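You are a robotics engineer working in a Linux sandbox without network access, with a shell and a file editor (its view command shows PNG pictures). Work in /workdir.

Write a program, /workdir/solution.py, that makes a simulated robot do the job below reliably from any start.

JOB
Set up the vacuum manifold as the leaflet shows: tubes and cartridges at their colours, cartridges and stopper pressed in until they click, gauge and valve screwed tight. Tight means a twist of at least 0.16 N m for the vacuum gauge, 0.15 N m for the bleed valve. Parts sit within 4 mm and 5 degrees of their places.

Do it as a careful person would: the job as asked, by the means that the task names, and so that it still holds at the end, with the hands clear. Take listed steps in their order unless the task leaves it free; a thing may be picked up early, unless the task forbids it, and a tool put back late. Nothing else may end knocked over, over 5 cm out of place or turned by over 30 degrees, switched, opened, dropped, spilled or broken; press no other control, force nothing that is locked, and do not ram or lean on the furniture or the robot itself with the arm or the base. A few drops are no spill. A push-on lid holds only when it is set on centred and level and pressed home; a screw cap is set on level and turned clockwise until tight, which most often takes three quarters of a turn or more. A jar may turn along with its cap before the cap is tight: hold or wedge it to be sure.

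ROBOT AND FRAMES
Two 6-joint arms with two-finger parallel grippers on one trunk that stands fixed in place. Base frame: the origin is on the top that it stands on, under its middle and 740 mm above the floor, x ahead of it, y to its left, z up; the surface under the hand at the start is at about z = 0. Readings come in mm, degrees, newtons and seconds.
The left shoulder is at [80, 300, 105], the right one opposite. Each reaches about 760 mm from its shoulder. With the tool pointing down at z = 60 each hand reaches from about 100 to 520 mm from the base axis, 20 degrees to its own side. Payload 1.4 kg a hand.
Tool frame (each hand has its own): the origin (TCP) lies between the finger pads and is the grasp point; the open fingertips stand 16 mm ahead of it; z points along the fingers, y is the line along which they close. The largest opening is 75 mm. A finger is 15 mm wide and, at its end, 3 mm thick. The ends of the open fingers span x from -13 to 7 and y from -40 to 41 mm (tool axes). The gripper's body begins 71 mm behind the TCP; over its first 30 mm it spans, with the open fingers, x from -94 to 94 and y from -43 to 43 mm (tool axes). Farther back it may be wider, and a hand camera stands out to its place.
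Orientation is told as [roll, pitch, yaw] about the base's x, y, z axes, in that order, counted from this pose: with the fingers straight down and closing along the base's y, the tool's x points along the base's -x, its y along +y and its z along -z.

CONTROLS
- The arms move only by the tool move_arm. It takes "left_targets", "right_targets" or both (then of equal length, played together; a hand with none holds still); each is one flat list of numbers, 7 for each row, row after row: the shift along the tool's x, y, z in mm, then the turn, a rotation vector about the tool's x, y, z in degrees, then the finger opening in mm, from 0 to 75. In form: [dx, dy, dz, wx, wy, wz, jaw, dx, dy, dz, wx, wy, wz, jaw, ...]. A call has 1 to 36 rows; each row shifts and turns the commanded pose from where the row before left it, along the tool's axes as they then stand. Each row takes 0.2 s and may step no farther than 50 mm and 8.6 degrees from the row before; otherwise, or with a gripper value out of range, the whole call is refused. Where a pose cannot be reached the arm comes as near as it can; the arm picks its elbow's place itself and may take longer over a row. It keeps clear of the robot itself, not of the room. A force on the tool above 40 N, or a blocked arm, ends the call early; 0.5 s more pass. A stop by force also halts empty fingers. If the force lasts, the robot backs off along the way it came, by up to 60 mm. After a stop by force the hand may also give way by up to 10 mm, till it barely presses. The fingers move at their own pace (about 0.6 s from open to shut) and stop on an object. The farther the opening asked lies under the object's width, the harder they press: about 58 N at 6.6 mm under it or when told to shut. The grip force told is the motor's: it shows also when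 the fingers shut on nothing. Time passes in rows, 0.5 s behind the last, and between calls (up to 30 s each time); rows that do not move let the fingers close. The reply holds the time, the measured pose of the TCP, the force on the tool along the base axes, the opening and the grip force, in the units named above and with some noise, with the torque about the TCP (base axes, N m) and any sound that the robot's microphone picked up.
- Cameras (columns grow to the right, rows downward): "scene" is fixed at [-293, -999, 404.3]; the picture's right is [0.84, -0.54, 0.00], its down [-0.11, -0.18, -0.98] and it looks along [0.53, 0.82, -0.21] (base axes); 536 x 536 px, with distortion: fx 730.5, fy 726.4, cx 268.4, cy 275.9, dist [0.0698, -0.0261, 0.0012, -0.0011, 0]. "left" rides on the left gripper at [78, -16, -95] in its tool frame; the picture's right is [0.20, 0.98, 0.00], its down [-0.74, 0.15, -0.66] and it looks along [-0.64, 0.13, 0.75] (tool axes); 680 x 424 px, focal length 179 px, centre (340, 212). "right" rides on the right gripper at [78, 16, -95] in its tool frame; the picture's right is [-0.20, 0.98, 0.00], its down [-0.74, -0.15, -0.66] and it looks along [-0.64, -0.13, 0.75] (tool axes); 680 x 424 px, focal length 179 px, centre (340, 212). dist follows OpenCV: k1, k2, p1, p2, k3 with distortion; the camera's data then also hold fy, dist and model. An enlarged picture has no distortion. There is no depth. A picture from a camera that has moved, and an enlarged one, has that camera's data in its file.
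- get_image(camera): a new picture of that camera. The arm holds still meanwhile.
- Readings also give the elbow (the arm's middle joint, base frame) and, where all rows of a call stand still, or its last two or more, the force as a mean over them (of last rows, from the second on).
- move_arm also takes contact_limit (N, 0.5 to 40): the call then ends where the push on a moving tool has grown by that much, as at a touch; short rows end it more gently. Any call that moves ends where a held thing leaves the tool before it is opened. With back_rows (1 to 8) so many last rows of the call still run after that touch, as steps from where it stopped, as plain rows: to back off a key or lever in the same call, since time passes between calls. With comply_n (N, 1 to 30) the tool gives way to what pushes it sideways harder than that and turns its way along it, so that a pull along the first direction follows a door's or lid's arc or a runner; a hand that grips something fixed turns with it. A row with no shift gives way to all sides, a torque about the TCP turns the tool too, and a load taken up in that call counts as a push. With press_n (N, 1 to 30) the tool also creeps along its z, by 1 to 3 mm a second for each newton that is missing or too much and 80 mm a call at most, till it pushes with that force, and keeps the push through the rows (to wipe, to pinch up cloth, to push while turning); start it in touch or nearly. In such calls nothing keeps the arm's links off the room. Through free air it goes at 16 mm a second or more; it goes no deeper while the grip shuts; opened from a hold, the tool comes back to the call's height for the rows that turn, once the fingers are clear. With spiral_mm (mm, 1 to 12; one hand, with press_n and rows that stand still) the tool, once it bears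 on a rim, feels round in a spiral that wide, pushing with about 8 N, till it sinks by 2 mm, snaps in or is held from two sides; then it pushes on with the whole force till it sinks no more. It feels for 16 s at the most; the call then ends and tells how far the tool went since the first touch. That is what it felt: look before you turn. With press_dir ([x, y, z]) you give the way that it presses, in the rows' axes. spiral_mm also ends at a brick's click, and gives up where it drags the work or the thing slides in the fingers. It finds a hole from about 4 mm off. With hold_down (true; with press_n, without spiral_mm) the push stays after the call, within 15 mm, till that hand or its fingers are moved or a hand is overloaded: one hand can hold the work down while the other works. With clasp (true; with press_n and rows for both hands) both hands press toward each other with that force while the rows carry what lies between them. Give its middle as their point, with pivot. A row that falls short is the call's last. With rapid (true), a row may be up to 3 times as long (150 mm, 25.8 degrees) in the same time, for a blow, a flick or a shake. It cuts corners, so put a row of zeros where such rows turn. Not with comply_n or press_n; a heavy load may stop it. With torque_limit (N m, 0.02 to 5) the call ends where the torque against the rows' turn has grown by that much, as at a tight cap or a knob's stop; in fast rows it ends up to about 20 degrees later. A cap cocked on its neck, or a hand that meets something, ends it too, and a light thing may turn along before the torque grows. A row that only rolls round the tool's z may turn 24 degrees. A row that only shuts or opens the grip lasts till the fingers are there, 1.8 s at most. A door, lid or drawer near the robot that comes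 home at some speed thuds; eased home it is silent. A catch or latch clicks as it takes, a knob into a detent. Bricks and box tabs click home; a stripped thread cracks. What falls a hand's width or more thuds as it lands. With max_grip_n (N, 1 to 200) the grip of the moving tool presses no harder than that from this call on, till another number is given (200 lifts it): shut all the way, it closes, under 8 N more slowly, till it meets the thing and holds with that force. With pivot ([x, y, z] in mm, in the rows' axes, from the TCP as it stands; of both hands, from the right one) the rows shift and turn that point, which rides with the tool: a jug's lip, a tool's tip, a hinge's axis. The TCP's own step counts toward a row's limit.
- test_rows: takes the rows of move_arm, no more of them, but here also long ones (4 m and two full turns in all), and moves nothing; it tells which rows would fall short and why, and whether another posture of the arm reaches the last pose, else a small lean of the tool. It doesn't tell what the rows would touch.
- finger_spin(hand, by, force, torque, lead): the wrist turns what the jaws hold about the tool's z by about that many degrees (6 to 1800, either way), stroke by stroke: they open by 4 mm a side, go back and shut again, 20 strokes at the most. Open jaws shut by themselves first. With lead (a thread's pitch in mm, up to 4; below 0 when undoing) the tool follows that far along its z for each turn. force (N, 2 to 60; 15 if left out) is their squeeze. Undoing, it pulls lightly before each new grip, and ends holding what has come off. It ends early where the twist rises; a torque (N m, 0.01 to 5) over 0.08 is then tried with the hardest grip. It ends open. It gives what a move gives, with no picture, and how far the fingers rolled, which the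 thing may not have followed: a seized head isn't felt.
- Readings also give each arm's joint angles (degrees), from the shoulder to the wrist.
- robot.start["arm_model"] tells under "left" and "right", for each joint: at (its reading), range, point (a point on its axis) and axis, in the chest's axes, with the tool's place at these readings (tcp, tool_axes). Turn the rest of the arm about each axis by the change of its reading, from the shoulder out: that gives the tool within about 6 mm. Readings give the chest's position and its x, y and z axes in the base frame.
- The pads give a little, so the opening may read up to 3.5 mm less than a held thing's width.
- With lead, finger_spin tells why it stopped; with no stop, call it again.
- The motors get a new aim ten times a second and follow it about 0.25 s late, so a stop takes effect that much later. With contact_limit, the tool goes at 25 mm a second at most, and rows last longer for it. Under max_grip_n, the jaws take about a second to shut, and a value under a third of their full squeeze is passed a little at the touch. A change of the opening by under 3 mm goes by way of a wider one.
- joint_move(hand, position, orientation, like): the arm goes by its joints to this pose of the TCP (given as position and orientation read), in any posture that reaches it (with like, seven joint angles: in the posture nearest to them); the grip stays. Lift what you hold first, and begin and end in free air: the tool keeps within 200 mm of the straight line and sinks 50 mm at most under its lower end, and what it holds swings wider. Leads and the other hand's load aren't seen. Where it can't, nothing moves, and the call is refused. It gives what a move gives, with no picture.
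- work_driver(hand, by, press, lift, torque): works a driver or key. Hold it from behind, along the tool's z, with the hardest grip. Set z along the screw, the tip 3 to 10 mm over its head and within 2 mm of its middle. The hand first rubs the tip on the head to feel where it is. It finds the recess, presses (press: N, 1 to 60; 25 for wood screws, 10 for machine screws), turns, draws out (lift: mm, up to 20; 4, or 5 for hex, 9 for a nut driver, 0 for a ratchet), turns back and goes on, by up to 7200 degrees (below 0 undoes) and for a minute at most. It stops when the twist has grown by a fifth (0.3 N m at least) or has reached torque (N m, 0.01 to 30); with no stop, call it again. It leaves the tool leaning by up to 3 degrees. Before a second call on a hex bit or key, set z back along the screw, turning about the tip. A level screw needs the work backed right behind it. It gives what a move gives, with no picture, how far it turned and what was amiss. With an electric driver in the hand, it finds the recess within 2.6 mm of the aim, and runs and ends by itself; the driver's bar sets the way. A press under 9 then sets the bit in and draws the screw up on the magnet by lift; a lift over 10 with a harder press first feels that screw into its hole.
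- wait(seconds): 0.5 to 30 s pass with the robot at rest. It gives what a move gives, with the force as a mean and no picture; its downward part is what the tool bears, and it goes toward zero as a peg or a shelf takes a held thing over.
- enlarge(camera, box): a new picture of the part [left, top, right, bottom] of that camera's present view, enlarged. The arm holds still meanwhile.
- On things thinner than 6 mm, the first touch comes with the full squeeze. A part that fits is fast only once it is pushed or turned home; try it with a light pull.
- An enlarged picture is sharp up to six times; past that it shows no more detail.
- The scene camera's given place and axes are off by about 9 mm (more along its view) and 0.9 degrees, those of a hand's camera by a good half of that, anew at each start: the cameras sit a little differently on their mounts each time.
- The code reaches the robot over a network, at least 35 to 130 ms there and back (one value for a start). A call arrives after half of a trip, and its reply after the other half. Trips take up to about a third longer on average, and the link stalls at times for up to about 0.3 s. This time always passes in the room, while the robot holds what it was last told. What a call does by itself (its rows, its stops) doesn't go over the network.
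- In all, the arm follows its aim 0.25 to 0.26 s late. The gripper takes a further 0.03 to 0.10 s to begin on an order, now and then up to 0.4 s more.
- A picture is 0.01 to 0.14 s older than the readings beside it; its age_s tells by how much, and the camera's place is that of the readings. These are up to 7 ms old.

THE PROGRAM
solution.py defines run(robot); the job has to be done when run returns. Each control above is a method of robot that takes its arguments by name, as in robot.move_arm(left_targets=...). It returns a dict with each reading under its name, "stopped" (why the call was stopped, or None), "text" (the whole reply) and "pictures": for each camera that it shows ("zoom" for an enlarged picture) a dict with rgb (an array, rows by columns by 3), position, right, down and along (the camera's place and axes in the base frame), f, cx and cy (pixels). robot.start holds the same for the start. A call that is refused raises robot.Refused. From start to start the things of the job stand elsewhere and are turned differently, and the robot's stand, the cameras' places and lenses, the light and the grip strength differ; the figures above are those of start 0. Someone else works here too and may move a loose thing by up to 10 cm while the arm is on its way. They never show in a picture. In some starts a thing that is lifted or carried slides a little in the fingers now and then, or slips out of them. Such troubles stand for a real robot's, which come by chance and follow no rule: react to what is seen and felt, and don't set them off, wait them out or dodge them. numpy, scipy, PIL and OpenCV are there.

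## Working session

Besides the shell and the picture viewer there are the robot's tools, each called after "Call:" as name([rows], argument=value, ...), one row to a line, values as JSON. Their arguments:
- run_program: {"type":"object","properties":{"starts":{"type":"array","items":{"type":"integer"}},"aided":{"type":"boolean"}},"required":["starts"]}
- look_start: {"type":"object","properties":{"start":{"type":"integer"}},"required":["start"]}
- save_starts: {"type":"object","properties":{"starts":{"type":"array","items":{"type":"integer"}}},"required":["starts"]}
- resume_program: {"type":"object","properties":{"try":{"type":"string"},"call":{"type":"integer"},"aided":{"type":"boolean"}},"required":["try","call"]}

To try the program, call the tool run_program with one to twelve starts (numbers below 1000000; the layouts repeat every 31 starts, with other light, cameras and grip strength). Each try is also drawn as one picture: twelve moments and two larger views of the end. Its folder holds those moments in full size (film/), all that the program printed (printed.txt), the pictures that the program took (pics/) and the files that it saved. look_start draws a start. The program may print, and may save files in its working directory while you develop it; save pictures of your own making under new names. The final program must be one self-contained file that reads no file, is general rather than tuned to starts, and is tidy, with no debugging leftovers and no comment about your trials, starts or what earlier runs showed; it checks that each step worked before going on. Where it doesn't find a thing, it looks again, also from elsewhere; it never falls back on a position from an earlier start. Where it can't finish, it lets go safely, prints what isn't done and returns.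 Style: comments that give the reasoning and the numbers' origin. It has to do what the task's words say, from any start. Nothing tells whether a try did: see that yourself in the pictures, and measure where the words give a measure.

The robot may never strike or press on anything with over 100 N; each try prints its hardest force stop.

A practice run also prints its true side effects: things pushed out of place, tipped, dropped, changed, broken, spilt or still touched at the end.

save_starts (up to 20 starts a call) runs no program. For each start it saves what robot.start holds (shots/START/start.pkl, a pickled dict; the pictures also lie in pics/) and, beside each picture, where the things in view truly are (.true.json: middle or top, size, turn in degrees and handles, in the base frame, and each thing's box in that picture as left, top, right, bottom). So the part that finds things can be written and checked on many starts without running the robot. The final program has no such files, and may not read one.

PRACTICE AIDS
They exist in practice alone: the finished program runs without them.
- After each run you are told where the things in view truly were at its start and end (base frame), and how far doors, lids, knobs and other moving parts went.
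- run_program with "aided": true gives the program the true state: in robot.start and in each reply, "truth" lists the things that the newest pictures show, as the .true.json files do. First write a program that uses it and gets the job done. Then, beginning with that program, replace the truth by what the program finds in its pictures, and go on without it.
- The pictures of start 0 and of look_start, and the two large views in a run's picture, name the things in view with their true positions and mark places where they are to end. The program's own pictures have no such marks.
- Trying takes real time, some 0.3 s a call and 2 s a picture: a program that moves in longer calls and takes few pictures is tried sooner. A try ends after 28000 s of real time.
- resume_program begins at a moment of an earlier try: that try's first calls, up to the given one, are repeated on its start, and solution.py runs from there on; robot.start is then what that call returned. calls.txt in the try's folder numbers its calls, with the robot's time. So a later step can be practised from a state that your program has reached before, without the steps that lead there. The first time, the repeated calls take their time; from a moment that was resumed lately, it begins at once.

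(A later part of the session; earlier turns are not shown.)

```bash
cd /workdir && cat src/g_find.py
```

```text
# ---------------------------------------------------------------------------------------------
# Finding things

LANDMARKS = {"lid": lid_model(), "rack": rack_model(), "stand": stand_model(), "block": block_model(),
             "tank": tank_model()}
# What the job needs besides: (kind, colour) -> model, count.
PARTS = {**{("tube", c): (tube_model(c), 1) for c in COLOURS},
         **{("cartridge", c): (cartridge_model(c), 1) for c in COLOURS},
         ("gauge", None): (gauge_model(), 1), ("valve", None): (valve_model(), 1),
         ("stopcock", None): (stopcock_model(), 5), ("stopper", None): (stopper_model(), 1)}
# Postures from which a hand looks over the table: drawn in and high, the wrist turned to one side
# or the other so that the camera looks down. Those turned farthest toward a wall come last.
LOOKOUTS = {1: [(-17, -25, 86, 82, 58, 104), (6, -17, 76, 79, 152, -102), (41, -30, 107, 83, 141, -106),
                (30, -20, 92, 82, 54, 95), (-45, -36, 95, 82, 57, 106), (-30, -22, 92, 81, 140, -104),
                (-75, -25, 102, 80, 56, 104)],
            -1: [(-3, -10, 89, 82, 51, 80), (20, -26, 100, 82, 141, -104), (46, -29, 115, 82, 131, -108),
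                 (30, -20, 92, 82, 54, 95), (-25, -22, 92, 81, 140, -104), (-56, -23, 96, 83, 56, 107)]}
TOPS = {"block": BLOCK_TOP, "stand": STAND_TOP, "lid": LID_TOP, "rack": RACK_TOP}
TILES = [(0, 0, 360, 224), (320, 0, 680, 224), (0, 200, 360, 424), (320, 200, 680, 424)]


def bounds(model, pose):
    points = np.vstack(model.pieces)
    return put(pose, corners(points.min(0), points.max(0)))


def poses_from_marks(model, shot, z=0.0):
    """Upright poses at the height z at which most of the model's row of marks meets patches of their paint."""
    spots = np.array([spot for spot, _ in model.marks], float)
    paints = [[paint] if paint else COLOURS for _, paint in model.marks]
    patches = {}
    for paint in {p for options in paints for p in options}:
        uv, area = shot.blobs(paint, 3)
        points = shot.on_plane(uv, z + spots[0, 2])
        size = area * (put(inv(shot.cam), points)[:, 2] / shot.f) ** 2
        keep = (size < (70 if paint == "black" else 700)) & (norm(points - shot.cam[:3, 3], axis=1) < 900)
        patches[paint] = points[keep & ~shot.sample(shot.robot, uv)][:80]
    found = [np.vstack([patches[p] for p in options]) for options in paints]
    poses = []
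    for i, j in itertools.permutations(range(len(spots)), 2):
        span = spots[j, 0] - spots[i, 0]
        if span > 60:
            ratio = norm(found[j] - found[i][:, None], axis=2) / span
            for a, b in np.argwhere(abs(ratio - 1) < 0.09):
                a, b = found[i][a], found[j][b]
                pose = slide((a + b) / 2) @ turn(Z, heading(b - a)) @ slide(-(spots[i] + spots[j]) / 2)
                misses = vec(*[norm(f - p, axis=1).min(initial=99) for f, p in zip(found, put(pose, spots))])
                if (misses < 9).sum() >= 4:
                    poses.append((np.minimum(misses, 12).sum(), pose))
    distinct = []
    for _, pose in sorted(poses, key=lambda p: p[0]):
        if all(max(distance(pose, other)) > 15 for other in distinct):
            distinct.append(pose)
    return distinct[:4]


def fit_landmark(model, shot, pose, slack):
    """Fit of a large thing that may be slack mm from where it is expected."""
    scale = shot.f / norm(pose[:3, 3] - shot.cam[:3, 3])
    spread = sigmas(12, 12, 12, 2, 2, 3)
    starts = [pose]
    if slack > 3:
        towards = unit(shot.cam[:3, 3] - pose[:3, 3])
        guesses = [slide(towards * d * slack) @ pose @ turn(Z, a) for d in (0, -0.6, 0.6) for a in (0, -2.5, 2.5)]
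        starts = [p for _, p in sorted((shifted(model, shot, g, slack * scale, 3) for g in guesses),
                                       key=lambda t: -t[0])[:3]]
    fit = max((refine(model, [shot], start, start, spread) for start in starts), key=lambda f: f.good)
    if model.contour and fit.count:  # a faint contour is about three times less sure than a sharp edge
        fit.information = fit.information / 9
    return fit


def rest_axes(model, pose):
    """Frame at a lying part's middle, with x along it and z up."""
    middle, axis = put(pose, (0, 0, model.length / 2)), pose[:3, 2]
    return slide(middle) @ turn(Z, heading(axis) if abs(axis[2]) < 0.9 else 0)


def fit_part(model, shot, guesses, slack, loose=1.0, seated=False):
    """Best fit among the guesses of a slim part at rest, with the share of its paints that show."""
    scale = shot.f / put(inv(shot.cam), guesses[0][:3, 3])[2]
    tries = sorted((shifted(model, shot, g, slack * scale) + (g,) for g in guesses), key=lambda t: -t[0])
    fits = []
    for _, start, guess in tries[:3]:
        middle, eye = put(start, (0, 0, model.length / 2)), shot.cam[:3, 3]
        rise = put(guess, (0, 0, model.length / 2))[2] - middle[2]
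        standing = abs(guess[2, 2]) > 0.9
        if not standing or eye[2] - middle[2] > 0.6 * norm(eye - middle):  # back to its height, along the sight line
            start = slide((eye - middle) * rise / (eye - middle)[2]) @ start
        spread = sigmas(5, 5, 0.7 * loose, 0.7, 0.7, 10) if standing else sigmas(5, 5, 0.7 * loose, 5, 0.7 * loose, 8)
        prior, axes = start, rest_axes(model, start)
        if seated:  # its hole fixes it better than one picture does
            prior, axes, spread = guess, slide(guess[:3, 3]), sigmas(0.5, 0.5, 1, 0.6, 0.6, 10)
        fit = refine(model, [shot], start, prior, spread, axes, (10, 8, 6, 4, 3, 2, 2))
        fit.paint = float(paint_score(model, shot, fit.pose)) if model.paints else 1.0
        fits.append(fit)
    return max(fits, key=lambda f: f.good + 0.5 * f.paint)


def lever_evidence(model, shot, pose):
    """Above zero if a stopcock's lever shows where this pose has it, below if it should show and does not."""
    spots = put(pose, LEVER)
    seen = shot.sees(spots) & ~hidden(LEVER, put(inv(pose), shot.cam[:3, 3]), model.solids[:5], -0.5)
    return (shot.sample(shot.mask("orange"), shot.project(spots)) - 0.35)[seen].sum()


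def convincing(fit):
    return fit.count > 30 and fit.good > 0.55 and fit.paint > 0.5 and fit.good + 0.5 * fit.paint > 1.03


class Finder:
    """Keeps the room's things up to date from the hands' pictures."""

    def __init__(self, arms, room, calibration):
        self.arms, self.room, self.calibration = arms, room, calibration
        self.overview = []  # the wide pictures of the last survey

    # Large things

    def register(self, thing, z):
        thing.landmark = self.calibration.landmark(thing.pose, z)
        thing.pose = self.calibration.places[thing.landmark]

    def recalibrate(self, shots=()):
        """Solves anew. Whatever stands in a landmark moves along with it."""
        errors = self.calibration.solve()
        for thing in self.room.things:
            if thing.landmark is not None:
                self.relocate(thing, self.calibration.places[thing.landmark])
        for shot in shots:
            shot.cam = self.calibration.camera(shot.side, shot.q, shot.read)
        return errors

    def relocate(self, thing, pose):
        motion, thing.pose = pose @ inv(thing.pose), pose
        for other in self.room.things:
            if other.seat is thing and other.landmark is None:
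                self.relocate(other, motion @ other.pose)

    def screen(self, shot, *subjects):
        """Lets all things but the subjects hide what is behind them in a picture."""
        back, middle = inv(shot.cam), vec(0, 0, 0)
        for thing in self.room.things:
            uv = shot.project(bounds(thing.model, thing.pose))
            if thing not in subjects and (uv.max(0) > 0).all() and (uv.min(0) < shot.size).all():
                shot.screens += [planes @ inv(back @ thing.pose) for planes in thing.model.solids
                                 if (planes @ (*put(inv(back @ thing.pose), middle), 1)).max() > 2]
        return shot

    def in_view(self, arm, points):
        """The share of the points that the hand's camera has in view, past its own fingers."""
        uv, ahead = arm.pixels(points)
        screens = [hull(piece) for piece in hand_pieces(arm.width)]
        return (ahead & (uv > 0).all(1) & (uv < (680, 424)).all(1)
                & ~hidden(put(inv(arm.tool), points), arm.eye[:3, 3], screens, -1.0)).mean()

    def sight(self, arm, thing, slack):
        """Fits a large thing in a new picture. Returns the picture and the fit, or None."""
        shot = self.screen(arm.zoom(bounds(thing.model, thing.pose), slack + 4), thing)
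        fit = fit_landmark(thing.model, shot, thing.pose, slack)
        self.show(thing.name, thing.model, shot, fit)  #dbg
        enough = fit.count > 0.25 * sum(map(len, thing.model.points))
        return (shot, fit) if enough and fit.good > (0.6 if thing.kind in ("stand", "tank") else 0.75) else None

    def spot_landmarks(self, arm, shots):
        """Looks for the large things that are still missing, and measures the known ones in view."""
        for kind, model in LANDMARKS.items():
            thing = self.room.one(kind)
            if thing is not None:
                near = norm(thing.pose[:2, 3] - arm.tool[:2, 3]) < 560
                seen = near and self.in_view(arm, put(thing.pose, np.vstack(model.points)[::9])) > 0.55
                sightings = sum(s[0] == arm.side for s in self.calibration.sightings)
                seen = seen and self.sight(arm, thing, 28 if sightings < 3 else 14)
                if seen:
                    self.calibration.add(seen[0], thing.landmark, seen[1])
                    self.recalibrate(shots)
            elif kind != "tank":
                rough = [fit_landmark(model, shot, pose, 10) for shot in shots for pose in poses_from_marks(model, shot)]
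                for fit in sorted((f for f in rough if f.good > 0.6), key=lambda f: -f.good)[:2]:
                    thing = Thing(kind, model, fit.pose)
                    seen = self.sight(arm, thing, 4)
                    if seen and seen[1].pose[2, 2] > 0.99 and abs(seen[1].pose[2, 3]) < 28:
                        self.room.things.append(thing)
                        self.register(thing, 0.0)
                        self.calibration.add(seen[0], thing.landmark, seen[1])
                        self.recalibrate(shots)
                        break

    def tank_guesses(self, shots):
        """Places where the pictures agree on a rectangle of faint edges at the height of the tank's rim."""
        step = 2.5
        grid = np.stack(np.meshgrid(np.arange(100, 620, step), np.arange(-500, 900, step), [TANK_TOP],
                                    indexing="ij"), -1)[:, :, 0]
        points = grid.reshape(-1, 3)
        total, views = np.zeros((2, len(points))), np.zeros(len(points))
        known = [put(t.pose, p) for t in self.room.things for p in t.model.pieces]
        for shot in shots:
            uv = shot.project(points)
            seen = np.flatnonzero(shot.inside(uv, 3) & (put(inv(shot.cam), points)[:, 2] > 20)
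                                  & (norm(points - shot.cam[:3, 3], axis=1) < 2.4 * (shot.cam[2, 3] - TANK_TOP)))
            seen = seen[~shot.sample(shot.robot | silhouette(shot, known, 3), uv[seen])]
            maps, (u, v) = shot.edge_maps("rgb", 1, 0.022), np.rint(uv[seen]).astype(int).T
            for k, axis in enumerate((X, Y)):
                along = shot.project(points[seen] + axis) - uv[seen]
                direction = np.rint(np.arctan2(-along[:, 0], along[:, 1]) * 8 / np.pi).astype(int) % 8
                total[k, seen] += maps[direction, v, u]
            views[seen] += 1
            shot.cache.clear()
        evidence = (total / (views + 1)).reshape((2,) + grid.shape[:2]).astype("f")
        # The table shows through the tank.
        floor = self.room.floor[tuple(np.rint((grid[..., :2] - GRID[0, 0]) / CELL).astype(int).T)].T
        floor = cv2.blur(floor.astype("f"), (80, 32)) > 0.6
        guesses = []
        for yaw in range(-114, -65, 2):
            score = 0
            for k, (a, b) in enumerate((((111, 0, 0), (0, 40, 0)), ((0, 51, 0), (100, 0, 0)))):
                for s in (1, -1):
                    spots = put(turn(Z, yaw), s * vec(*a) + np.linspace(-1, 1, 30)[:, None] * b)
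                    kernel = np.zeros((101, 101), "f")
                    np.add.at(kernel, tuple((np.rint(spots[:, :2] / step).astype(int) + 50).T), 1 / 30)
                    score = score + np.sqrt(np.maximum(cv2.filter2D(evidence[k], -1, kernel,
                                                                    borderType=cv2.BORDER_CONSTANT), 0))
            guesses.append(((score * floor).max(), upright(*points[(score * floor).argmax(), :2], 0, yaw)))
        return [pose for _, pose in sorted(guesses, key=lambda g: -g[0])]

    def find_tank(self):
        model, tried = LANDMARKS["tank"], []
        for guess in self.tank_guesses(self.overview):
            if len(tried) == 3 or any(distance(guess, other)[0] < 15 for other in tried):
                continue
            tried.append(guess)
            arm, shots = min(self.arms, key=lambda a: abs(guess[1, 3] - arm_base(a.side)[1])), []
            for _ in range(3):
                self.look_at(arm, put(guess, np.vstack(model.points)[::16]), 300, [s.cam[:3, 3] for s in shots])
                shots.append(self.screen(arm.zoom(bounds(model, guess), 10)))
                self.spot_landmarks(arm, shots[:0])
            self.recalibrate(shots)
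            fit = refine(model, shots, guess, guess, sigmas(6, 6, 0.5, 0.1, 0.1, 3), reaches=(12, 9, 6, 4, 3, 2, 2))
            fits = [fit_landmark(model, shot, fit.pose, 0) for shot in shots]
            for shot, single in zip(shots, fits):  #dbg
                self.show("tank", model, shot, single)  #dbg
            if np.median([f.good for f in fits]) > 0.65:
                tank = Thing("tank", model, fit.pose)
                self.room.things.append(tank)
                self.register(tank, 0.0)
                for shot, single in zip(shots, fits):
                    self.calibration.add(shot, tank.landmark, single)
                self.recalibrate()
                return

    # Looking around

    def look_at(self, arm, points, reach, avoid=(), along=-Z):
        """Takes the camera to about reach mm from the points, with them in view, away from earlier places."""
        middle = points.mean(0)
        r = arm.random.uniform(-1, 1, (6, 4000))
        rays = unit(np.c_[r[0], r[1], -0.45 - 0.6 * abs(r[2])])
        aims = unit(np.c_[1.0 * r[3], -0.68 + 0.33 * r[4], np.ones(4000)])  # above the fingers in the picture
        spins = Rotation.from_rotvec(rays * np.pi * r[5, :, None]) * Rotation.from_rotvec(
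            unit(np.cross(aims, rays)) * np.radians(angle_between(aims, rays))[:, None])
        ranges = reach * arm.random.uniform(0.8, 2.2, 4000)
        cameras = frame(spins.as_matrix(), middle - rays * ranges[:, None])
        q = inverse(arm.side, cameras @ inv(arm.eye))
        score = -ranges / reach - angle_between(rays, along) / 35 - norm((q - arm.q) * JOINT_REACH, axis=1) / 2000
< truncated lines 265-365 >
... and 0.3 < size / usual < 2 for p, _, usual in patches)
                            and not shot.sample(explained, uv) and shot.sample(ground, uv) > 0.35
                            and norm(local) < 2.2 * shot.cam[2, 3] and self.room.open_at(place)):
                        same = [s for s in seeds if s[0] == paint and norm(s[1] - place) < 17]
                        if same:
                            same[0][1] += (place - same[0][1]) / (same[0][2] + 1)
                            same[0][2] += 1
                        else:
                            seeds.append([paint, place, 1])
            shot.cache.clear()
        return sorted(seeds, key=lambda s: -s[2])

    def identify(self, shot, key, place=None):
        """Seeks a part in a picture: standing in a hole, or lying near the place. Returns it or None."""
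        model, found = PARTS[key][0], []
        for fixture, pose, depth in self.holes(key[0]):
            if shot.sees(put(pose, [(0, 0, model.length * 0.7)]), 10)[0] and (
                    paint_score(model, shot, pose) > 0.3 if model.paints else True):
                found.append((fit_part(model, shot, [pose], 4, seated=True), fixture, depth))
        if place is not None:
            paint, z, _ = model.patch
            uv, area = shot.blobs(paint, 0.15 * (shot.f / 30) ** 2 / 9)
            gaps = norm(shot.on_plane(uv, place[2]) - place, axis=1)
            for k in [k for k in np.argsort(-area) if gaps[k] < 30][:2]:
                guesses = []
                for rest in model.rests:
                    spot = put(rest, (0, 0, z))
                    yaws = np.arange(0, 360, 12 if abs(rest[2, 2]) < 0.9 else 360)
                    guesses += list(slide(self.landing(shot, uv[k], spot[2])) @ turn(Z, yaws) @ slide(-spot) @ rest)
                guesses = np.array(guesses)
                if model.paints:
                    guesses = guesses[np.argsort(-paint_score(model, shot, guesses))[:14]]
                found.append((fit_part(model, shot, guesses, 9, loose=2), None, 0.0))
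        for fit, fixture, depth in sorted(found, key=lambda f: -f[0].good - 0.5 * f[0].paint)[:2]:
            self.show(f"{key}", model, shot, fit)  #dbg
            thing = Thing(key[0], model, fit.pose, key[1])
            thing.seat, thing.depth = fixture, depth
            if (convincing(fit) and thing.middle[2] > self.support(thing.middle)
                    and all(norm(t.middle - thing.middle) > 10 for t in self.room.things)):
                return thing
        return None

    def nearest_arm(self, place):
        return min([a for a in self.arms if a.held is None] or self.arms, key=lambda a: norm(place - arm_base(a.side)))

    def inspect(self, place, keys, spread, lying, views=1):
        """Looks closely at a place for the missing parts among keys."""
        arm, before = self.nearest_arm(place), []
        points = place + corners((-spread, -spread, 0), (spread, spread, 15))
        for _ in range(views):
            if not set(keys) & set(self.missing()):
                return
            # The bands of standing parts show from the front, not from above.
            ray, along = place - (arm.tool @ arm.eye)[:3, 3], -Z if lying else unit(X - Z)
            if before or self.in_view(arm, points) < 1 or norm(ray) > 340 or angle_between(ray, along) > 30:
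                try:
                    self.look_at(arm, points, 220, before, along)
                except Trouble:
                    return
            shot = self.screen(arm.zoom(points, 5))
            before.append(shot.cam[:3, 3])
            for key in keys:
                thing = self.identify(shot, key, place if lying else None) if key in self.missing() else None
                if thing is not None:
                    self.room.things.append(thing)
                    if lying:
                        return

    def follow_seeds(self, shots, views):
        """Looks closely at each patch that could be a missing part."""
        for paint, place, count in self.seeds(shots):
            keys = [key for key in self.missing() if PARTS[key][0].patch[0] == paint]
            taken = bulk_distance(place[None], np.zeros(1), [b for t in self.room.things if t.kind not in LANDMARKS
                                                             for b in t.bulk()])[0] < 4
            if keys and not taken and min(norm(place - arm_base(a.side)) for a in self.arms) < 740:
                say("seed", paint, place.round(), count)  #dbg
                self.inspect(place, keys[::-1], 60, True, views)

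    def find_parts(self, shots, views):
        """Looks into the fixtures' holes, then at each patch that could be a missing part."""
        for kinds, height in ((("tube",), 80), (("cartridge",), 55), (("gauge", "valve"), 30)):
            holes = [pose[:3, 3] + height * Z for kind in kinds for _, pose, _ in self.holes(kind)]
            if holes:
                self.inspect(np.mean(holes, 0), [key for key in PARTS if key[0] in kinds], 100, False,
                             views + (kinds[0] == "tube"))
        self.room.chart(self.overview)
        self.follow_seeds(shots, views)

    def find_all(self):
        """Surveys the table until everything is found, each time from more sides."""
        for views in (1, 2, 3):
            tiles = self.survey()
            if self.room.one("tank") is None and self.calibration.sightings:
                self.find_tank()
            self.find_parts(tiles, views)
            self.recalibrate(self.overview)
            self.room.chart(self.overview)
            if not self.missing() and all(self.room.one(kind) for kind in LANDMARKS):
                return
            print("missing", self.missing(), [k for k in LANDMARKS if not self.room.one(k)])  #dbg

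    # Things that have been moved or dropped

    def look_again(self, thing):
        """Looks at a thing's place from up to two other sides. Returns whether it is there."""
        arm = self.nearest_arm(thing.middle)
        before, large = [(arm.tool @ arm.eye)[:3, 3]], thing.kind in LANDMARKS
        points = put(thing.pose, np.vstack(thing.model.pieces)[::3])
        for _ in range(2):
            try:
                self.look_at(arm, points, 260 if large else 190, before, -Z if thing.seat is None else unit(X - 1.5 * Z))
            except Trouble:
                break
            before.append((arm.tool @ arm.eye)[:3, 3])
            if self.check(arm, thing, 12):
                thing.fresh = True
                return True
        return False

    def look_around(self, place, before):
        """A picture of all within 140 mm of a place, from a new side."""
        arm, points = self.nearest_arm(place), place + corners((-140, -140, 0), (140, 140, 1))
        self.look_at(arm, place + (points - place) * 0.7, 300, before)
        shot = arm.zoom(points, 0)
        shot.robot = arm.robot_mask(shot)
        before.append(shot.cam[:3, 3])
        return arm, shot

    def search_large(self, thing):
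        """Finds a large thing again by its marks."""
        before, tank = [], self.room.one("tank")
        for _ in range(3):
            arm, shot = self.look_around(thing.middle * (1, 1, 0), before)
            for seat, z in ((None, 0.0), (tank, TANK_FLOOR if thing.kind == "rack" else TANK_TOP - LID_LIP)):
                for guess in poses_from_marks(thing.model, shot, z):
                    fit = fit_landmark(thing.model, shot, guess, 10)
                    if fit.good > 0.6 and (seat is None or norm(fit.pose[:2, 3] - tank.pose[:2, 3]) < 40):
                        self.relocate(thing, levelled(fit.pose, z))
                        thing.landmark, thing.seat, thing.depth = None, seat, seat and TANK_TOP - z or 0.0
                        if self.check_large(arm, thing) or self.look_again(thing):
                            return

    def refind(self, thing, dropped):
        """Finds a thing again: at its place, around it, then anywhere."""
        seat = thing.seat
        if seat is not None and seat.kind != "tank" and not self.look_again(seat):
            self.search_large(seat)
        if not dropped and self.look_again(thing):
            return
        thing.done = False
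        if thing.kind in LANDMARKS:
            return self.search_large(thing)
        self.room.things.remove(thing)
        place, key, before = thing.middle * (1, 1, 0), (thing.kind, thing.colour), []
        place[2] = self.support(place) + 10
        for views in (1, 2):
            if key in self.missing():
                self.follow_seeds([self.look_around(place, before)[1]], views)
            self.inspect(place, [key], 60, True, views)
        if key in self.missing():
            self.find_all()

    # Things that are being worked with

    def check_large(self, arm, thing, slack=6.0):
        """Measures a large thing anew from where the hand is. Returns its fit, or None if it does not show there."""
        seen = self.sight(arm, thing, slack)
        if seen:
            shot, fit = seen
            if thing.landmark is None or distance(fit.pose, thing.pose)[0] > 4:
                height = thing.pose[2, 3] if thing.landmark is None else self.calibration.heights[thing.landmark]
                self.relocate(thing, levelled(fit.pose, height))
                self.register(thing, height)
            self.calibration.add(shot, thing.landmark, fit)
            say("   residual", self.recalibrate()[-1].round(1))  #dbg
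            self.recalibrate()
        return seen and fit

    def check(self, arm, thing, slack=6.0):
        """Measures a resting thing anew from where the hand is. Returns whether it is still there."""
        if thing.kind in LANDMARKS:
            return bool(self.check_large(arm, thing, slack))
        seated = thing.seat is not None and bool(self.check_large(arm, thing.seat, slack))
        shot = self.screen(arm.zoom(bounds(thing.model, thing.pose), slack + 6), thing)
        guesses = [thing.pose]
        if thing.seat is None and abs(thing.pose[2, 2]) < 0.8:
            axes = rest_axes(thing.model, thing.pose)
            guesses += [axes @ turn(Z, a) @ inv(axes) @ thing.pose for a in (-7, 7)]
        elif thing.kind == "stopcock":
            guesses += [thing.pose @ turn(Z, a) for a in (-9, 9)]
        fit = fit_part(thing.model, shot, guesses, slack, 2.0, seated)
        if thing.kind == "stopcock":
            poses = fit.pose @ turn(Z, vec(0, 180))
            evidence = [lever_evidence(thing.model, shot, pose) for pose in poses]
            say("   lever", np.round(evidence, 1), "yaw", round(heading(fit.pose[:3, 0]), 1))  #dbg
            fit.pose = poses[int(evidence[1] > evidence[0] + 1)]
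            fit.paint = max(fit.paint, float(paint_score(thing.model, shot, fit.pose)))
        self.show(thing.name, thing.model, shot, fit)  #dbg
        if convincing(fit):
            say("   moved by", fit.pose[:3, 3] - thing.pose[:3, 3], "tilt", angle_between(fit.pose[:3, 2], thing.pose[:3, 2]).round(1))  #dbg
            thing.pose = fit.pose
        return convincing(fit)

    def check_grip(self, arm, shot=None):
        """Measures how the held thing sits in the fingers. Returns whether it shows there.

        Fits that agree are averaged; one that tells of a slip has to be clearly the better one.
        """
        thing, tool, point = arm.held, arm.tool, arm.choice.point
        shot = shot or self.screen(arm.zoom(bounds(thing.model, tool @ arm.grip), 8), thing)
        # The pads fix it along y; it can slide along them and swing between them.
        axes, before, fits = tool @ slide(point), tool @ arm.grips[0], []
        spread = sigmas(1.2, 0.5, 1.2, 1, 3, 4 if thing.kind in LANDMARKS else 1.5)

        def change(fit):
            box = bounds(thing.model, EYE)
            return norm(put(fit.pose, box) - put(tool @ arm.grip, box), axis=1).max() * bool(arm.grips[1:])

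        for swings, slips, count in (((0, -2.5, 2.5, -5, 5), (0,), 5),
                                     ((0, -5, 5, -10, 10, -16, 16, -24, 24, -33, 33), (0, 3, -3, -7, -12), 4)):
            guesses = [axes @ turn(Y, a) @ inv(axes) @ before @ slide(0, 0, d) for a in swings for d in slips]
            tries = sorted((shifted(thing.model, shot, g, 8) + (g,) for g in guesses), key=lambda t: -t[0])
            fits += [refine(thing.model, [shot], start, guess, spread, axes, (6, 4, 3, 2, 2))
                     for _, start, guess in [(0, tool @ arm.grip, before)] + tries[:count]]
            best = max(fits, key=lambda f: f.good - min(0.02 * change(f), 0.12) - 0.002 * sum(distance(f.pose, before)))
            if best.good > 0.7:
                break
        self.show("held " + thing.name, thing.model, shot, best)  #dbg
        if best.count < 25 or best.good < 0.5:
            return False
        delta = log6(slide(-point) @ inv(tool) @ best.pose @ inv(arm.grip) @ slide(point))  #dbg
        say("   grip changed", delta[:3], np.degrees(delta[3:]), "tip", best.pose[:3, 3] - put(tool, arm.grip[:3, 3]), "SLIP" * int(change(best) > 3))  #dbg
        seen = inv(tool) @ best.pose
        arm.grips = [seen, seen] if change(best) > 3 else arm.grips + [seen]
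        arm.grip = seen @ exp6(log6(inv(seen) @ np.array(arm.grips[1:])).mean(0))
        thing.pose = tool @ arm.grip
        return True

    def take_aim(self, arm, seat, pose):
        """Measures the held part and its hole in one close picture. Returns the pose as it shows there."""
        thing = arm.held
        under = [t for t in self.room.of_kind("stopcock")
                 if thing.kind == "cartridge" and t.seat is seat and norm(t.pose[:2, 3] - pose[:2, 3]) < 6]
        points = np.vstack([bounds(thing.model, thing.pose), put(pose, corners((-25, -25, -25 * len(under)), (25, 25, 0)))])
        shot = self.screen(arm.zoom(points, 6), thing, seat, *under)
        self.check_grip(arm, shot)
        shot.screens += [hull(put(inv(shot.cam) @ thing.pose, piece)) for piece in thing.model.pieces]
        fit = refine(seat.model, [shot], seat.pose, seat.pose, sigmas(0.8, 0.8, 0.6, 0.2, 0.2, 0.3),
                     reaches=(6, 4, 3, 2, 2))
        self.show("aim " + seat.name, seat.model, shot, fit)  #dbg
        seen = fit.pose @ inv(seat.pose) @ pose if fit.good > 0.6 else pose
        say("   aim changed", seen[:3, 3] - pose[:3, 3])  #dbg
        for stopcock in under:  # it stands a little loosely in its port
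            guess = frame(stopcock.pose[:3, :3], seen[:3, 3] - SOCKET * Z)
            fit = refine(stopcock.model, [shot], guess, guess, sigmas(0.6, 0.6, 0.4, 0.4, 0.4, 3), reaches=(6, 4, 3, 2, 2))
            self.show("aim stopcock", stopcock.model, shot, fit)  #dbg
            say("   socket changed", put(fit.pose, SOCKET * Z) - seen[:3, 3])  #dbg
            if fit.count > 20 and fit.good > 0.6:
                seen = frame(seen[:3, :3], put(fit.pose, SOCKET * Z))
        return seen
```

```bash
cd /workdir && sed -n 262,368p src/g_find.py; cat src/h_plan.py
```

```text
        cameras = frame(spins.as_matrix(), middle - rays * ranges[:, None])
        q = inverse(arm.side, cameras @ inv(arm.eye))
        score = -ranges / reach - angle_between(rays, along) / 35 - norm((q - arm.q) * JOINT_REACH, axis=1) / 2000
        for place in avoid:
            score += np.minimum(angle_between(place - middle, -rays), 35) / 25
        tools, order = cameras @ inv(arm.eye), np.flatnonzero(margin(q) > 6)
        order = order[arm.lowest(tools[order], arm.width, arm.load) > OVERHEAD + 12]
        order = order[np.argsort(-score[order])][:150]
        if len(order):
            order = order[arm.clearance(tools[order], arm.width, arm.load) > ROOMY + 5]
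        screens = [hull(put(inv(arm.eye), piece)) for piece in hand_pieces(arm.width)]
        solids = [planes @ inv(t.pose) for t in self.room.things if t.landmark is not None for planes in t.model.solids]
        for k in order[:40]:
            local = put(inv(cameras[k]), points)
            seen = (abs(local[:, :2]) < local[:, 2:] * (1.8, 1.12)).all(1) & ~hidden(local, np.zeros(3), screens, -3.0)
            score[k] += 5 * (seen & ~hidden(points, cameras[k, :3, 3], solids, 2.0)).mean()
        for k in sorted(order[:40], key=lambda k: -score[k])[:3]:
            try:
                return arm.travel(q[k])
            except Trouble:
                continue
        raise Trouble("no place to look from")

    def survey(self):
        """Looks over the whole table with both hands. Returns the enlarged pictures."""
        self.overview, tiles = [], []
        for turn_number in range(max(map(len, LOOKOUTS.values()))):
            for arm in self.arms:
                for q in LOOKOUTS[arm.side][turn_number:turn_number + 1]:
                    q = vec(*q)
                    if arm.held is not None or arm.clearance(forward(arm.side, q[None]), 0)[0] < ROOMY:
                        continue
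                    arm.jaw = 0.0
                    try:
                        arm.travel(q)
                    except Trouble:
                        continue
                    wide = arm.picture()
                    wide.robot = arm.robot_mask(wide)
                    bare = wide.mask("table") & ~wide.robot
                    shots = [arm.picture(box) for box in TILES if bare[box[1]:box[3], box[0]:box[2]].mean() > 0.06]
                    for shot in shots:
                        shot.robot = arm.robot_mask(shot)
                    self.spot_landmarks(arm, [wide] + shots)
                    self.overview.append(wide)
                    tiles += shots
                    for shot in shots:
                        shot.cache.clear()
            if turn_number >= 1 and self.calibration.sightings:
                self.recalibrate(self.overview + tiles)
                self.room.chart(self.overview)
        return tiles

    # Small things

    def missing(self):
        return [key for key, (_, count) in PARTS.items() if len(self.room.of_kind(*key)) < count]

    def holes(self, kind):
        """Where parts of a kind can stand before they are used: (fixture, pose, depth)."""
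        stand, block = self.room.one("stand"), self.room.one("block")
        if kind in ("tube", "cartridge"):
            return [(stand, stand.pose @ slide(x, 24 if kind == "tube" else -24, STAND_FLOOR), STAND_TOP - STAND_FLOOR)
                    for x in STAND_HOLES] if stand else []
        if block is None:
            return []
        if kind in POCKETS:
            return [(block, block.pose @ slide(*POCKETS[kind], BLOCK_TOP - 10), 10.0)]
        return [(block, block.pose @ slide(x, y, BLOCK_TOP - 19), 19.0) for (x, y, _), _ in block.model.marks]

    def tops(self):
        """The flat tops that a part could lie on, from the highest down: (thing, height)."""
        return sorted(((t, t.pose[2, 3] + top) for kind, top in TOPS.items() for t in self.room.of_kind(kind)),
                      key=lambda pair: -pair[1])

    def support(self, point):
        """Height of what lies under a point."""
        return next((top for thing, top in self.tops()
                     if (abs(put(inv(thing.pose), point))[:2] < thing.model.bulk[0][1][:2]).all()), 0.0)

    def landing(self, shot, uv, height):
        """Where a pixel's sight line is so high above what lies under it."""
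        for _, top in self.tops():
            if self.support(shot.on_plane(uv, top + height)) == top:
                return shot.on_plane(uv, top + height)
        return shot.on_plane(uv, height)

    def seeds(self, shots):
        """Patches like those of the missing parts that no known thing explains: [paint, place, views]."""
        patches = [PARTS[key][0].patch for key in self.missing()]
        known = [put(t.pose, p) for t in self.room.things if t.kind not in LANDMARKS for p in t.model.pieces]
        known += [put(t.pose, corners((x - 13, y - 7, z), (x + 13, y + 7, z + 1))) for t in self.room.things
                  if t.kind in ("lid", "rack") for (x, y, z), _ in t.model.marks]
        fixtures = [put(t.pose, p) for t, _ in self.tops() for p in t.model.pieces]
        seeds = []
        for shot in shots:
            explained, grey = shot.robot | silhouette(shot, known, 3), silhouette(shot, fixtures, 2)
            ground = cv2.blur((shot.mask("table") | grey).astype("f"), (int(shot.f / 6),) * 2)
            for paint in {patch[0] for patch in patches}:
                for uv, area in zip(*shot.blobs(paint, 8, grey if paint in ("black", "white") else None)):
                    place = self.landing(shot, uv, 10)
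                    local = put(inv(shot.cam), place)
                    size = area * (local[2] / shot.f) ** 2 * local[2] / norm(local)
                    if (any(p == paint and 0.3 < size / usual < 2 for p, _, usual in patches)
                            and not shot.sample(explained, uv) and shot.sample(ground, uv) > 0.35
                            and norm(local) < 2.2 * shot.cam[2, 3] and self.room.open_at(place)):
                        same = [s for s in seeds if s[0] == paint and norm(s[1] - place) < 17]
# ---------------------------------------------------------------------------------------------
# Choosing grips, and places to set a thing down where no single grip serves both ends

STANDOFF = 40.0  # the fingers come and go along their own axis from so far
LIFT = 14.0  # a thing is lifted so far clear of where it rested
ANY_SPIN = np.arange(0, 360, 10)


class Grip:
    """A way to hold a thing: its pose in the tool frame.

    The fingers close on the point at; slant is the angle between them and the thing's downward
    axis, positive with its tip on the camera's side. The point lies ahead of the TCP by ahead or,
    for a thing that lies on the table, so that the fingertips pass its axis by bite.
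    """

    def __init__(self, at, width, slant, cost, spin=0, ahead=None, bite=None, gap=4.5):
        if bite is not None:
            sine, cosine = abs(math.sin(math.radians(slant))), abs(math.cos(math.radians(slant)))
            ahead = (16 * sine + 6 * cosine - bite) / sine
        self.point, self.lying = vec(1, 0, ahead), bite is not None
        self.pose = slide(self.point) @ turn(Y, slant + 180) @ turn(Z, spin) @ slide(-vec(*at))
        self.width, self.opening, self.slant, self.cost = width, min(75.0, width + 2 * gap), slant, cost

    def at(self, pose):
        """The same grip with the thing at a measured pose."""
        grip = copy.copy(self)
        grip.pose = pose
        return grip


def grips_for(kind):
    """Steep grips cost least, since with them the camera looks down on the work."""
    def standing(z, width, slants, ahead=6, cost=0.0, spin=0):
        return [Grip((0, 0, z), width, a, cost + abs(a) / 40, spin, ahead) for a in slants]

    def lying(z, width, height):
        return [Grip((0, 0, z), width, a, 1.0, bite=min(height - 1.8, 10))
                for a in (62, 68, 75, 83, 92, 103, 115, 127, 138, -42, -50, -60, -70, -80, -92, -105, -117)]

    steep = np.arange(-30, 53, 7.5)
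    if kind == "rack":
        return [Grip((0, 14, 90), 17.3, a, abs(a) / 40, spin, ahead=4, gap=8)
                for a in (-15, 0, 10, 20, 30, 40, 50) for spin in range(0, 360, 15)]
    if kind == "lid":  # across its fin or, less firmly, by the fin's ends
        return [Grip((0, 15, 31), 50.6 if spin % 180 else 13, a, abs(a) / 40 + (spin % 180 > 0), spin, ahead=6, gap=9)
                for a in steep for spin in (0, 90, 180, 270)]
    if kind == "tube":
        return standing(90, 15.8, steep, 8) + lying(84, 15.8, 8)
    if kind == "cartridge":  # by its flange, or by the barrel with the fingers clear of the flange
        return standing(75, 20.8, steep, 8) + lying(38, 15.5, 8.5)
    if kind == "stopcock":  # by the ends of its cross barrel
        return standing(33, 22, steep, 8) + lying(30, 22, 6.5)
    if kind == "stopper":
        return standing(32, 14.8, steep, 8) + lying(30, 14.8, 7.4)
    if kind == "valve":
        return standing(34, 25.8, steep) + lying(33.5, 25.8, 12.9)
    return standing(42, 42, steep) + lying(42, 42, 21) + standing(42, 42, range(128, 233, 13), 9, -3)


GRIPS = {kind: grips_for(kind) for kind in ("rack", "lid", "tube", "cartridge", "stopcock", "stopper", "valve", "gauge")}
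# To turn a standing stopcock: by the ends of its cross barrel, or across its body.
TWIST_GRIPS = [Grip((0, 0, z), width, a, abs(a) / 40, spin + half, ahead=8) for z, width, spin in ((33, 22, 0), (38, 13, 90))
               for half in (0, 180) for a in (-15, 0, 10, 20, 30, 40, 50)]


class Place:
    """Where a thing rests or could rest: in a seat, so deep. It may as well be spun about its axis by any of spins."""

    def __init__(self, pose, seat=None, depth=0.0, spins=(0,), cost=0.0, final=False):
        self.pose, self.seat, self.depth, self.spins = pose, seat, depth, np.array(spins)
        self.cost, self.final = cost, final

    def poses(self):
        return self.pose @ turn(Z, self.spins)


def resting(thing, pose, seat=None, depth=0.0, cost=0.0):
    """The place with the spins that make no difference to a grip. A stopcock rolls into line between the pads."""
    spins = {"rack": (0,), "lid": (0,), "stopcock": (0, 180)}.get(thing.kind, ANY_SPIN)
    if thing.kind not in LANDMARKS and abs(pose[2, 2]) < 0.8:  # counted from straight above
        pose = pose @ turn(Z, heading(pose[2, :2]))
        spins = np.add.outer((0, 180), (0, -8, 8, -16, 16, -25, 25)).ravel()
    return Place(pose, seat, depth, spins, cost)


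def stages(tools, depth):
    """The poses that the hand goes through at a place: at it, drawn back, lifted."""
    return np.stack([tools, tools @ slide(0, 0, -STANDOFF), slide(0, 0, depth + LIFT) @ tools,
                     tools @ slide(0, 0, -STANDOFF / 2), slide(0, 0, (depth + LIFT) / 2) @ tools])


def rate(arm, thing, place, grips, careful=True):
    """Cost of each grip at a place, with each spin; infinite where the arm cannot take it."""
    tools = place.poses() @ inv(np.array([g.pose for g in grips]))[:, None]
    costs = np.full(tools.shape[:2], np.inf)
    allowed = tools[..., 2, 2] < 0.1
    if allowed.any():
        spare = margin(inverse(arm.side, stages(tools[allowed], place.depth)[:3 if careful else 1])).min(0)
        costs[allowed] = np.where(spare > 3, np.maximum(16 - spare, 0) / 8, np.inf) + 4 * tools[allowed][:, 2, 1] ** 2
    for opening in {g.opening for g in grips} if careful else ():
        some = np.isfinite(costs) & (vec(*[g.opening for g in grips]) == opening)[:, None]
        costs[some] += np.where(arm.lowest(tools[some], opening) > 0.3, 0, np.inf)
        some &= np.isfinite(costs)
        if some.any():
            gaps = arm.clearance(stages(tools[some], place.depth).reshape(-1, 4, 4), opening,
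                                 ignore=(thing,), alone=True).reshape(5, -1).min(0)
            costs[some] += np.where(gaps > 1.2, np.maximum(8 - gaps, 0) ** 2 / 12, np.inf)
    # Held at a flat angle over a hole, a thing would have the camera below the hole's rim.
    slants = abs(vec(*[g.slant for g in grips]))
    extra = vec(*[g.cost / 2 for g in grips]) + np.clip(slants - 62, 0, 33) ** 2 / 80 * (place.seat is not None)
    if place.final and thing.kind in ("cartridge", "gauge", "valve"):  # the wrist gives way to a push from the side
        extra += np.clip(slants - 38, 0, 30) / 4 + 5 * (vec(*[g.lying for g in grips]) > 0)
    if place.final and thing.kind in THREADS:  # long strokes save time
        extra += 24 / np.maximum(np.isfinite(costs).sum(1), 1) - 2
    return costs + place.cost + extra[:, None]


def arcs(arm, thing, pose, grips):
    """For each grip on a standing thing: its cost, and the least and the greatest angle to which it can turn it."""
    costs = rate(arm, thing, Place(pose, thing.seat, -LIFT, np.arange(-180, 181, 5)), grips)
    back, forth = (5 * np.cumprod(np.isfinite(half), 1).sum(1) - 5 for half in (costs[:, 36::-1], costs[:, 36:]))
    return list(zip(costs[:, 36], -back, forth))


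def stopovers(thing, room, holes, random):
    """Free holes, and places on the bare table with room around them."""
    places = [resting(thing, pose, seat, depth) for seat, pose, depth in holes
              if all(t is thing or norm(t.pose[:3, 3] - pose[:3, 3]) > 12 for t in room.things)]
    rests = [EYE] if thing.kind in LANDMARKS else [slide(-thing.model.length / 2, 0, 0) @ thing.model.rests[0]]
    spots = np.c_[random.uniform((90, -450), (520, 850), (2500, 2)), np.zeros(2500)]
    spots[:800] = (thing.pose[:3, 3] + random.normal(size=(800, 3)) * 40) * (1, 1, 0)
    poses = slide(spots) @ turn(Z, random.uniform(0, 360, len(spots))) @ rests[0]
    points = shell(thing.model)
    points = points[put(rests[0], points)[:, 2] < 25][::2]
    world = (put(poses, points) * (1, 1, 0) + 9 * Z).reshape(-1, 3)
    gaps = room.distance(world, np.zeros(len(world)), (thing,), TRUNK + FEET, table=False).reshape(len(poses), -1).min(1)
    roomy = np.flatnonzero(gaps > (9 if thing.kind in LANDMARKS else 22))
    # A round part may roll once it is laid down, so a hole is better for it.
    return places + [resting(thing, poses[k], cost=1.5 + max(0, 20 - gaps[k]) / 10 + 3 * (thing.kind == "tube"))
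                     for k in random.permutation(roomy)[:200]]


def plan(arms, thing, goals, find_stopovers):
    """The cheapest chain of carries to one of the goals. Returns (arm, grip, tool pose, next place)."""
    grips = GRIPS[thing.kind]
    places = [resting(thing, thing.pose, thing.seat, thing.depth)] + goals

    def rated(place, careful):
        return np.concatenate([rate(arm, thing, place, grips, careful) for arm in arms])

    tables = [rated(place, True) for place in places]
    for side, tried in thing.tried:  # what went wrong is better not done the same way again
        tables[0] += vec(*[2.5 * (arm.side == side and g.width == tried.width and abs(g.slant - tried.slant) < 12)
                           for arm in arms for g in grips])[:, None]
    costs, checked = np.array([t.min(1) for t in tables]), set(range(len(places)))
    ends = slice(1, len(places))
    if (costs[0] + costs[ends]).min() > 6.5 and np.isfinite(costs[0]).any():
        places += find_stopovers()
        costs = np.array([*costs, *(rated(place, False).min(1) for place in places[len(costs):])])
    while True:
        # Backward from the goals: what the rest costs with each grip in hand, then from each place.
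        rest, nexts = np.full(len(places), np.inf), []
        rest[ends] = 0
        for _ in range(3):
            onward = (costs + rest[:, None]).min(0)
            grip = (costs + onward).argmin(1)
            nexts.insert(0, (grip, (costs + rest[:, None]).argmin(0)[grip]))
            total = (costs + onward).min(1)
            rest = total + 3.0  # each further carry is a further chance to fail
            rest[ends] = 0
        if not np.isfinite(total[0]):
            raise Trouble(f"no grip takes the {thing.name} to its place")
        chain = [0]
        for _, place in nexts:
            if not 0 < chain[-1] < ends.stop:
                chain.append(place[chain[-1]])
        if set(chain) <= checked:
            break
        for k in set(chain) - checked:
            costs[k] = rated(places[k], True).min(1)
            checked.add(k)
    first = nexts[0][0][0]
    grip = grips[first % len(grips)]
    say("plan", thing.name, round(total[0], 1), "hops", len(chain) - 1, arms[first // len(grips)].name, "slant", grip.slant, "w", grip.width)  #dbg
    DEV["cost"] = total[0]  #dbg
    return (arms[first // len(grips)], grip,
            places[0].poses()[tables[0][first].argmin()] @ inv(grip.pose), places[chain[1]])
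```

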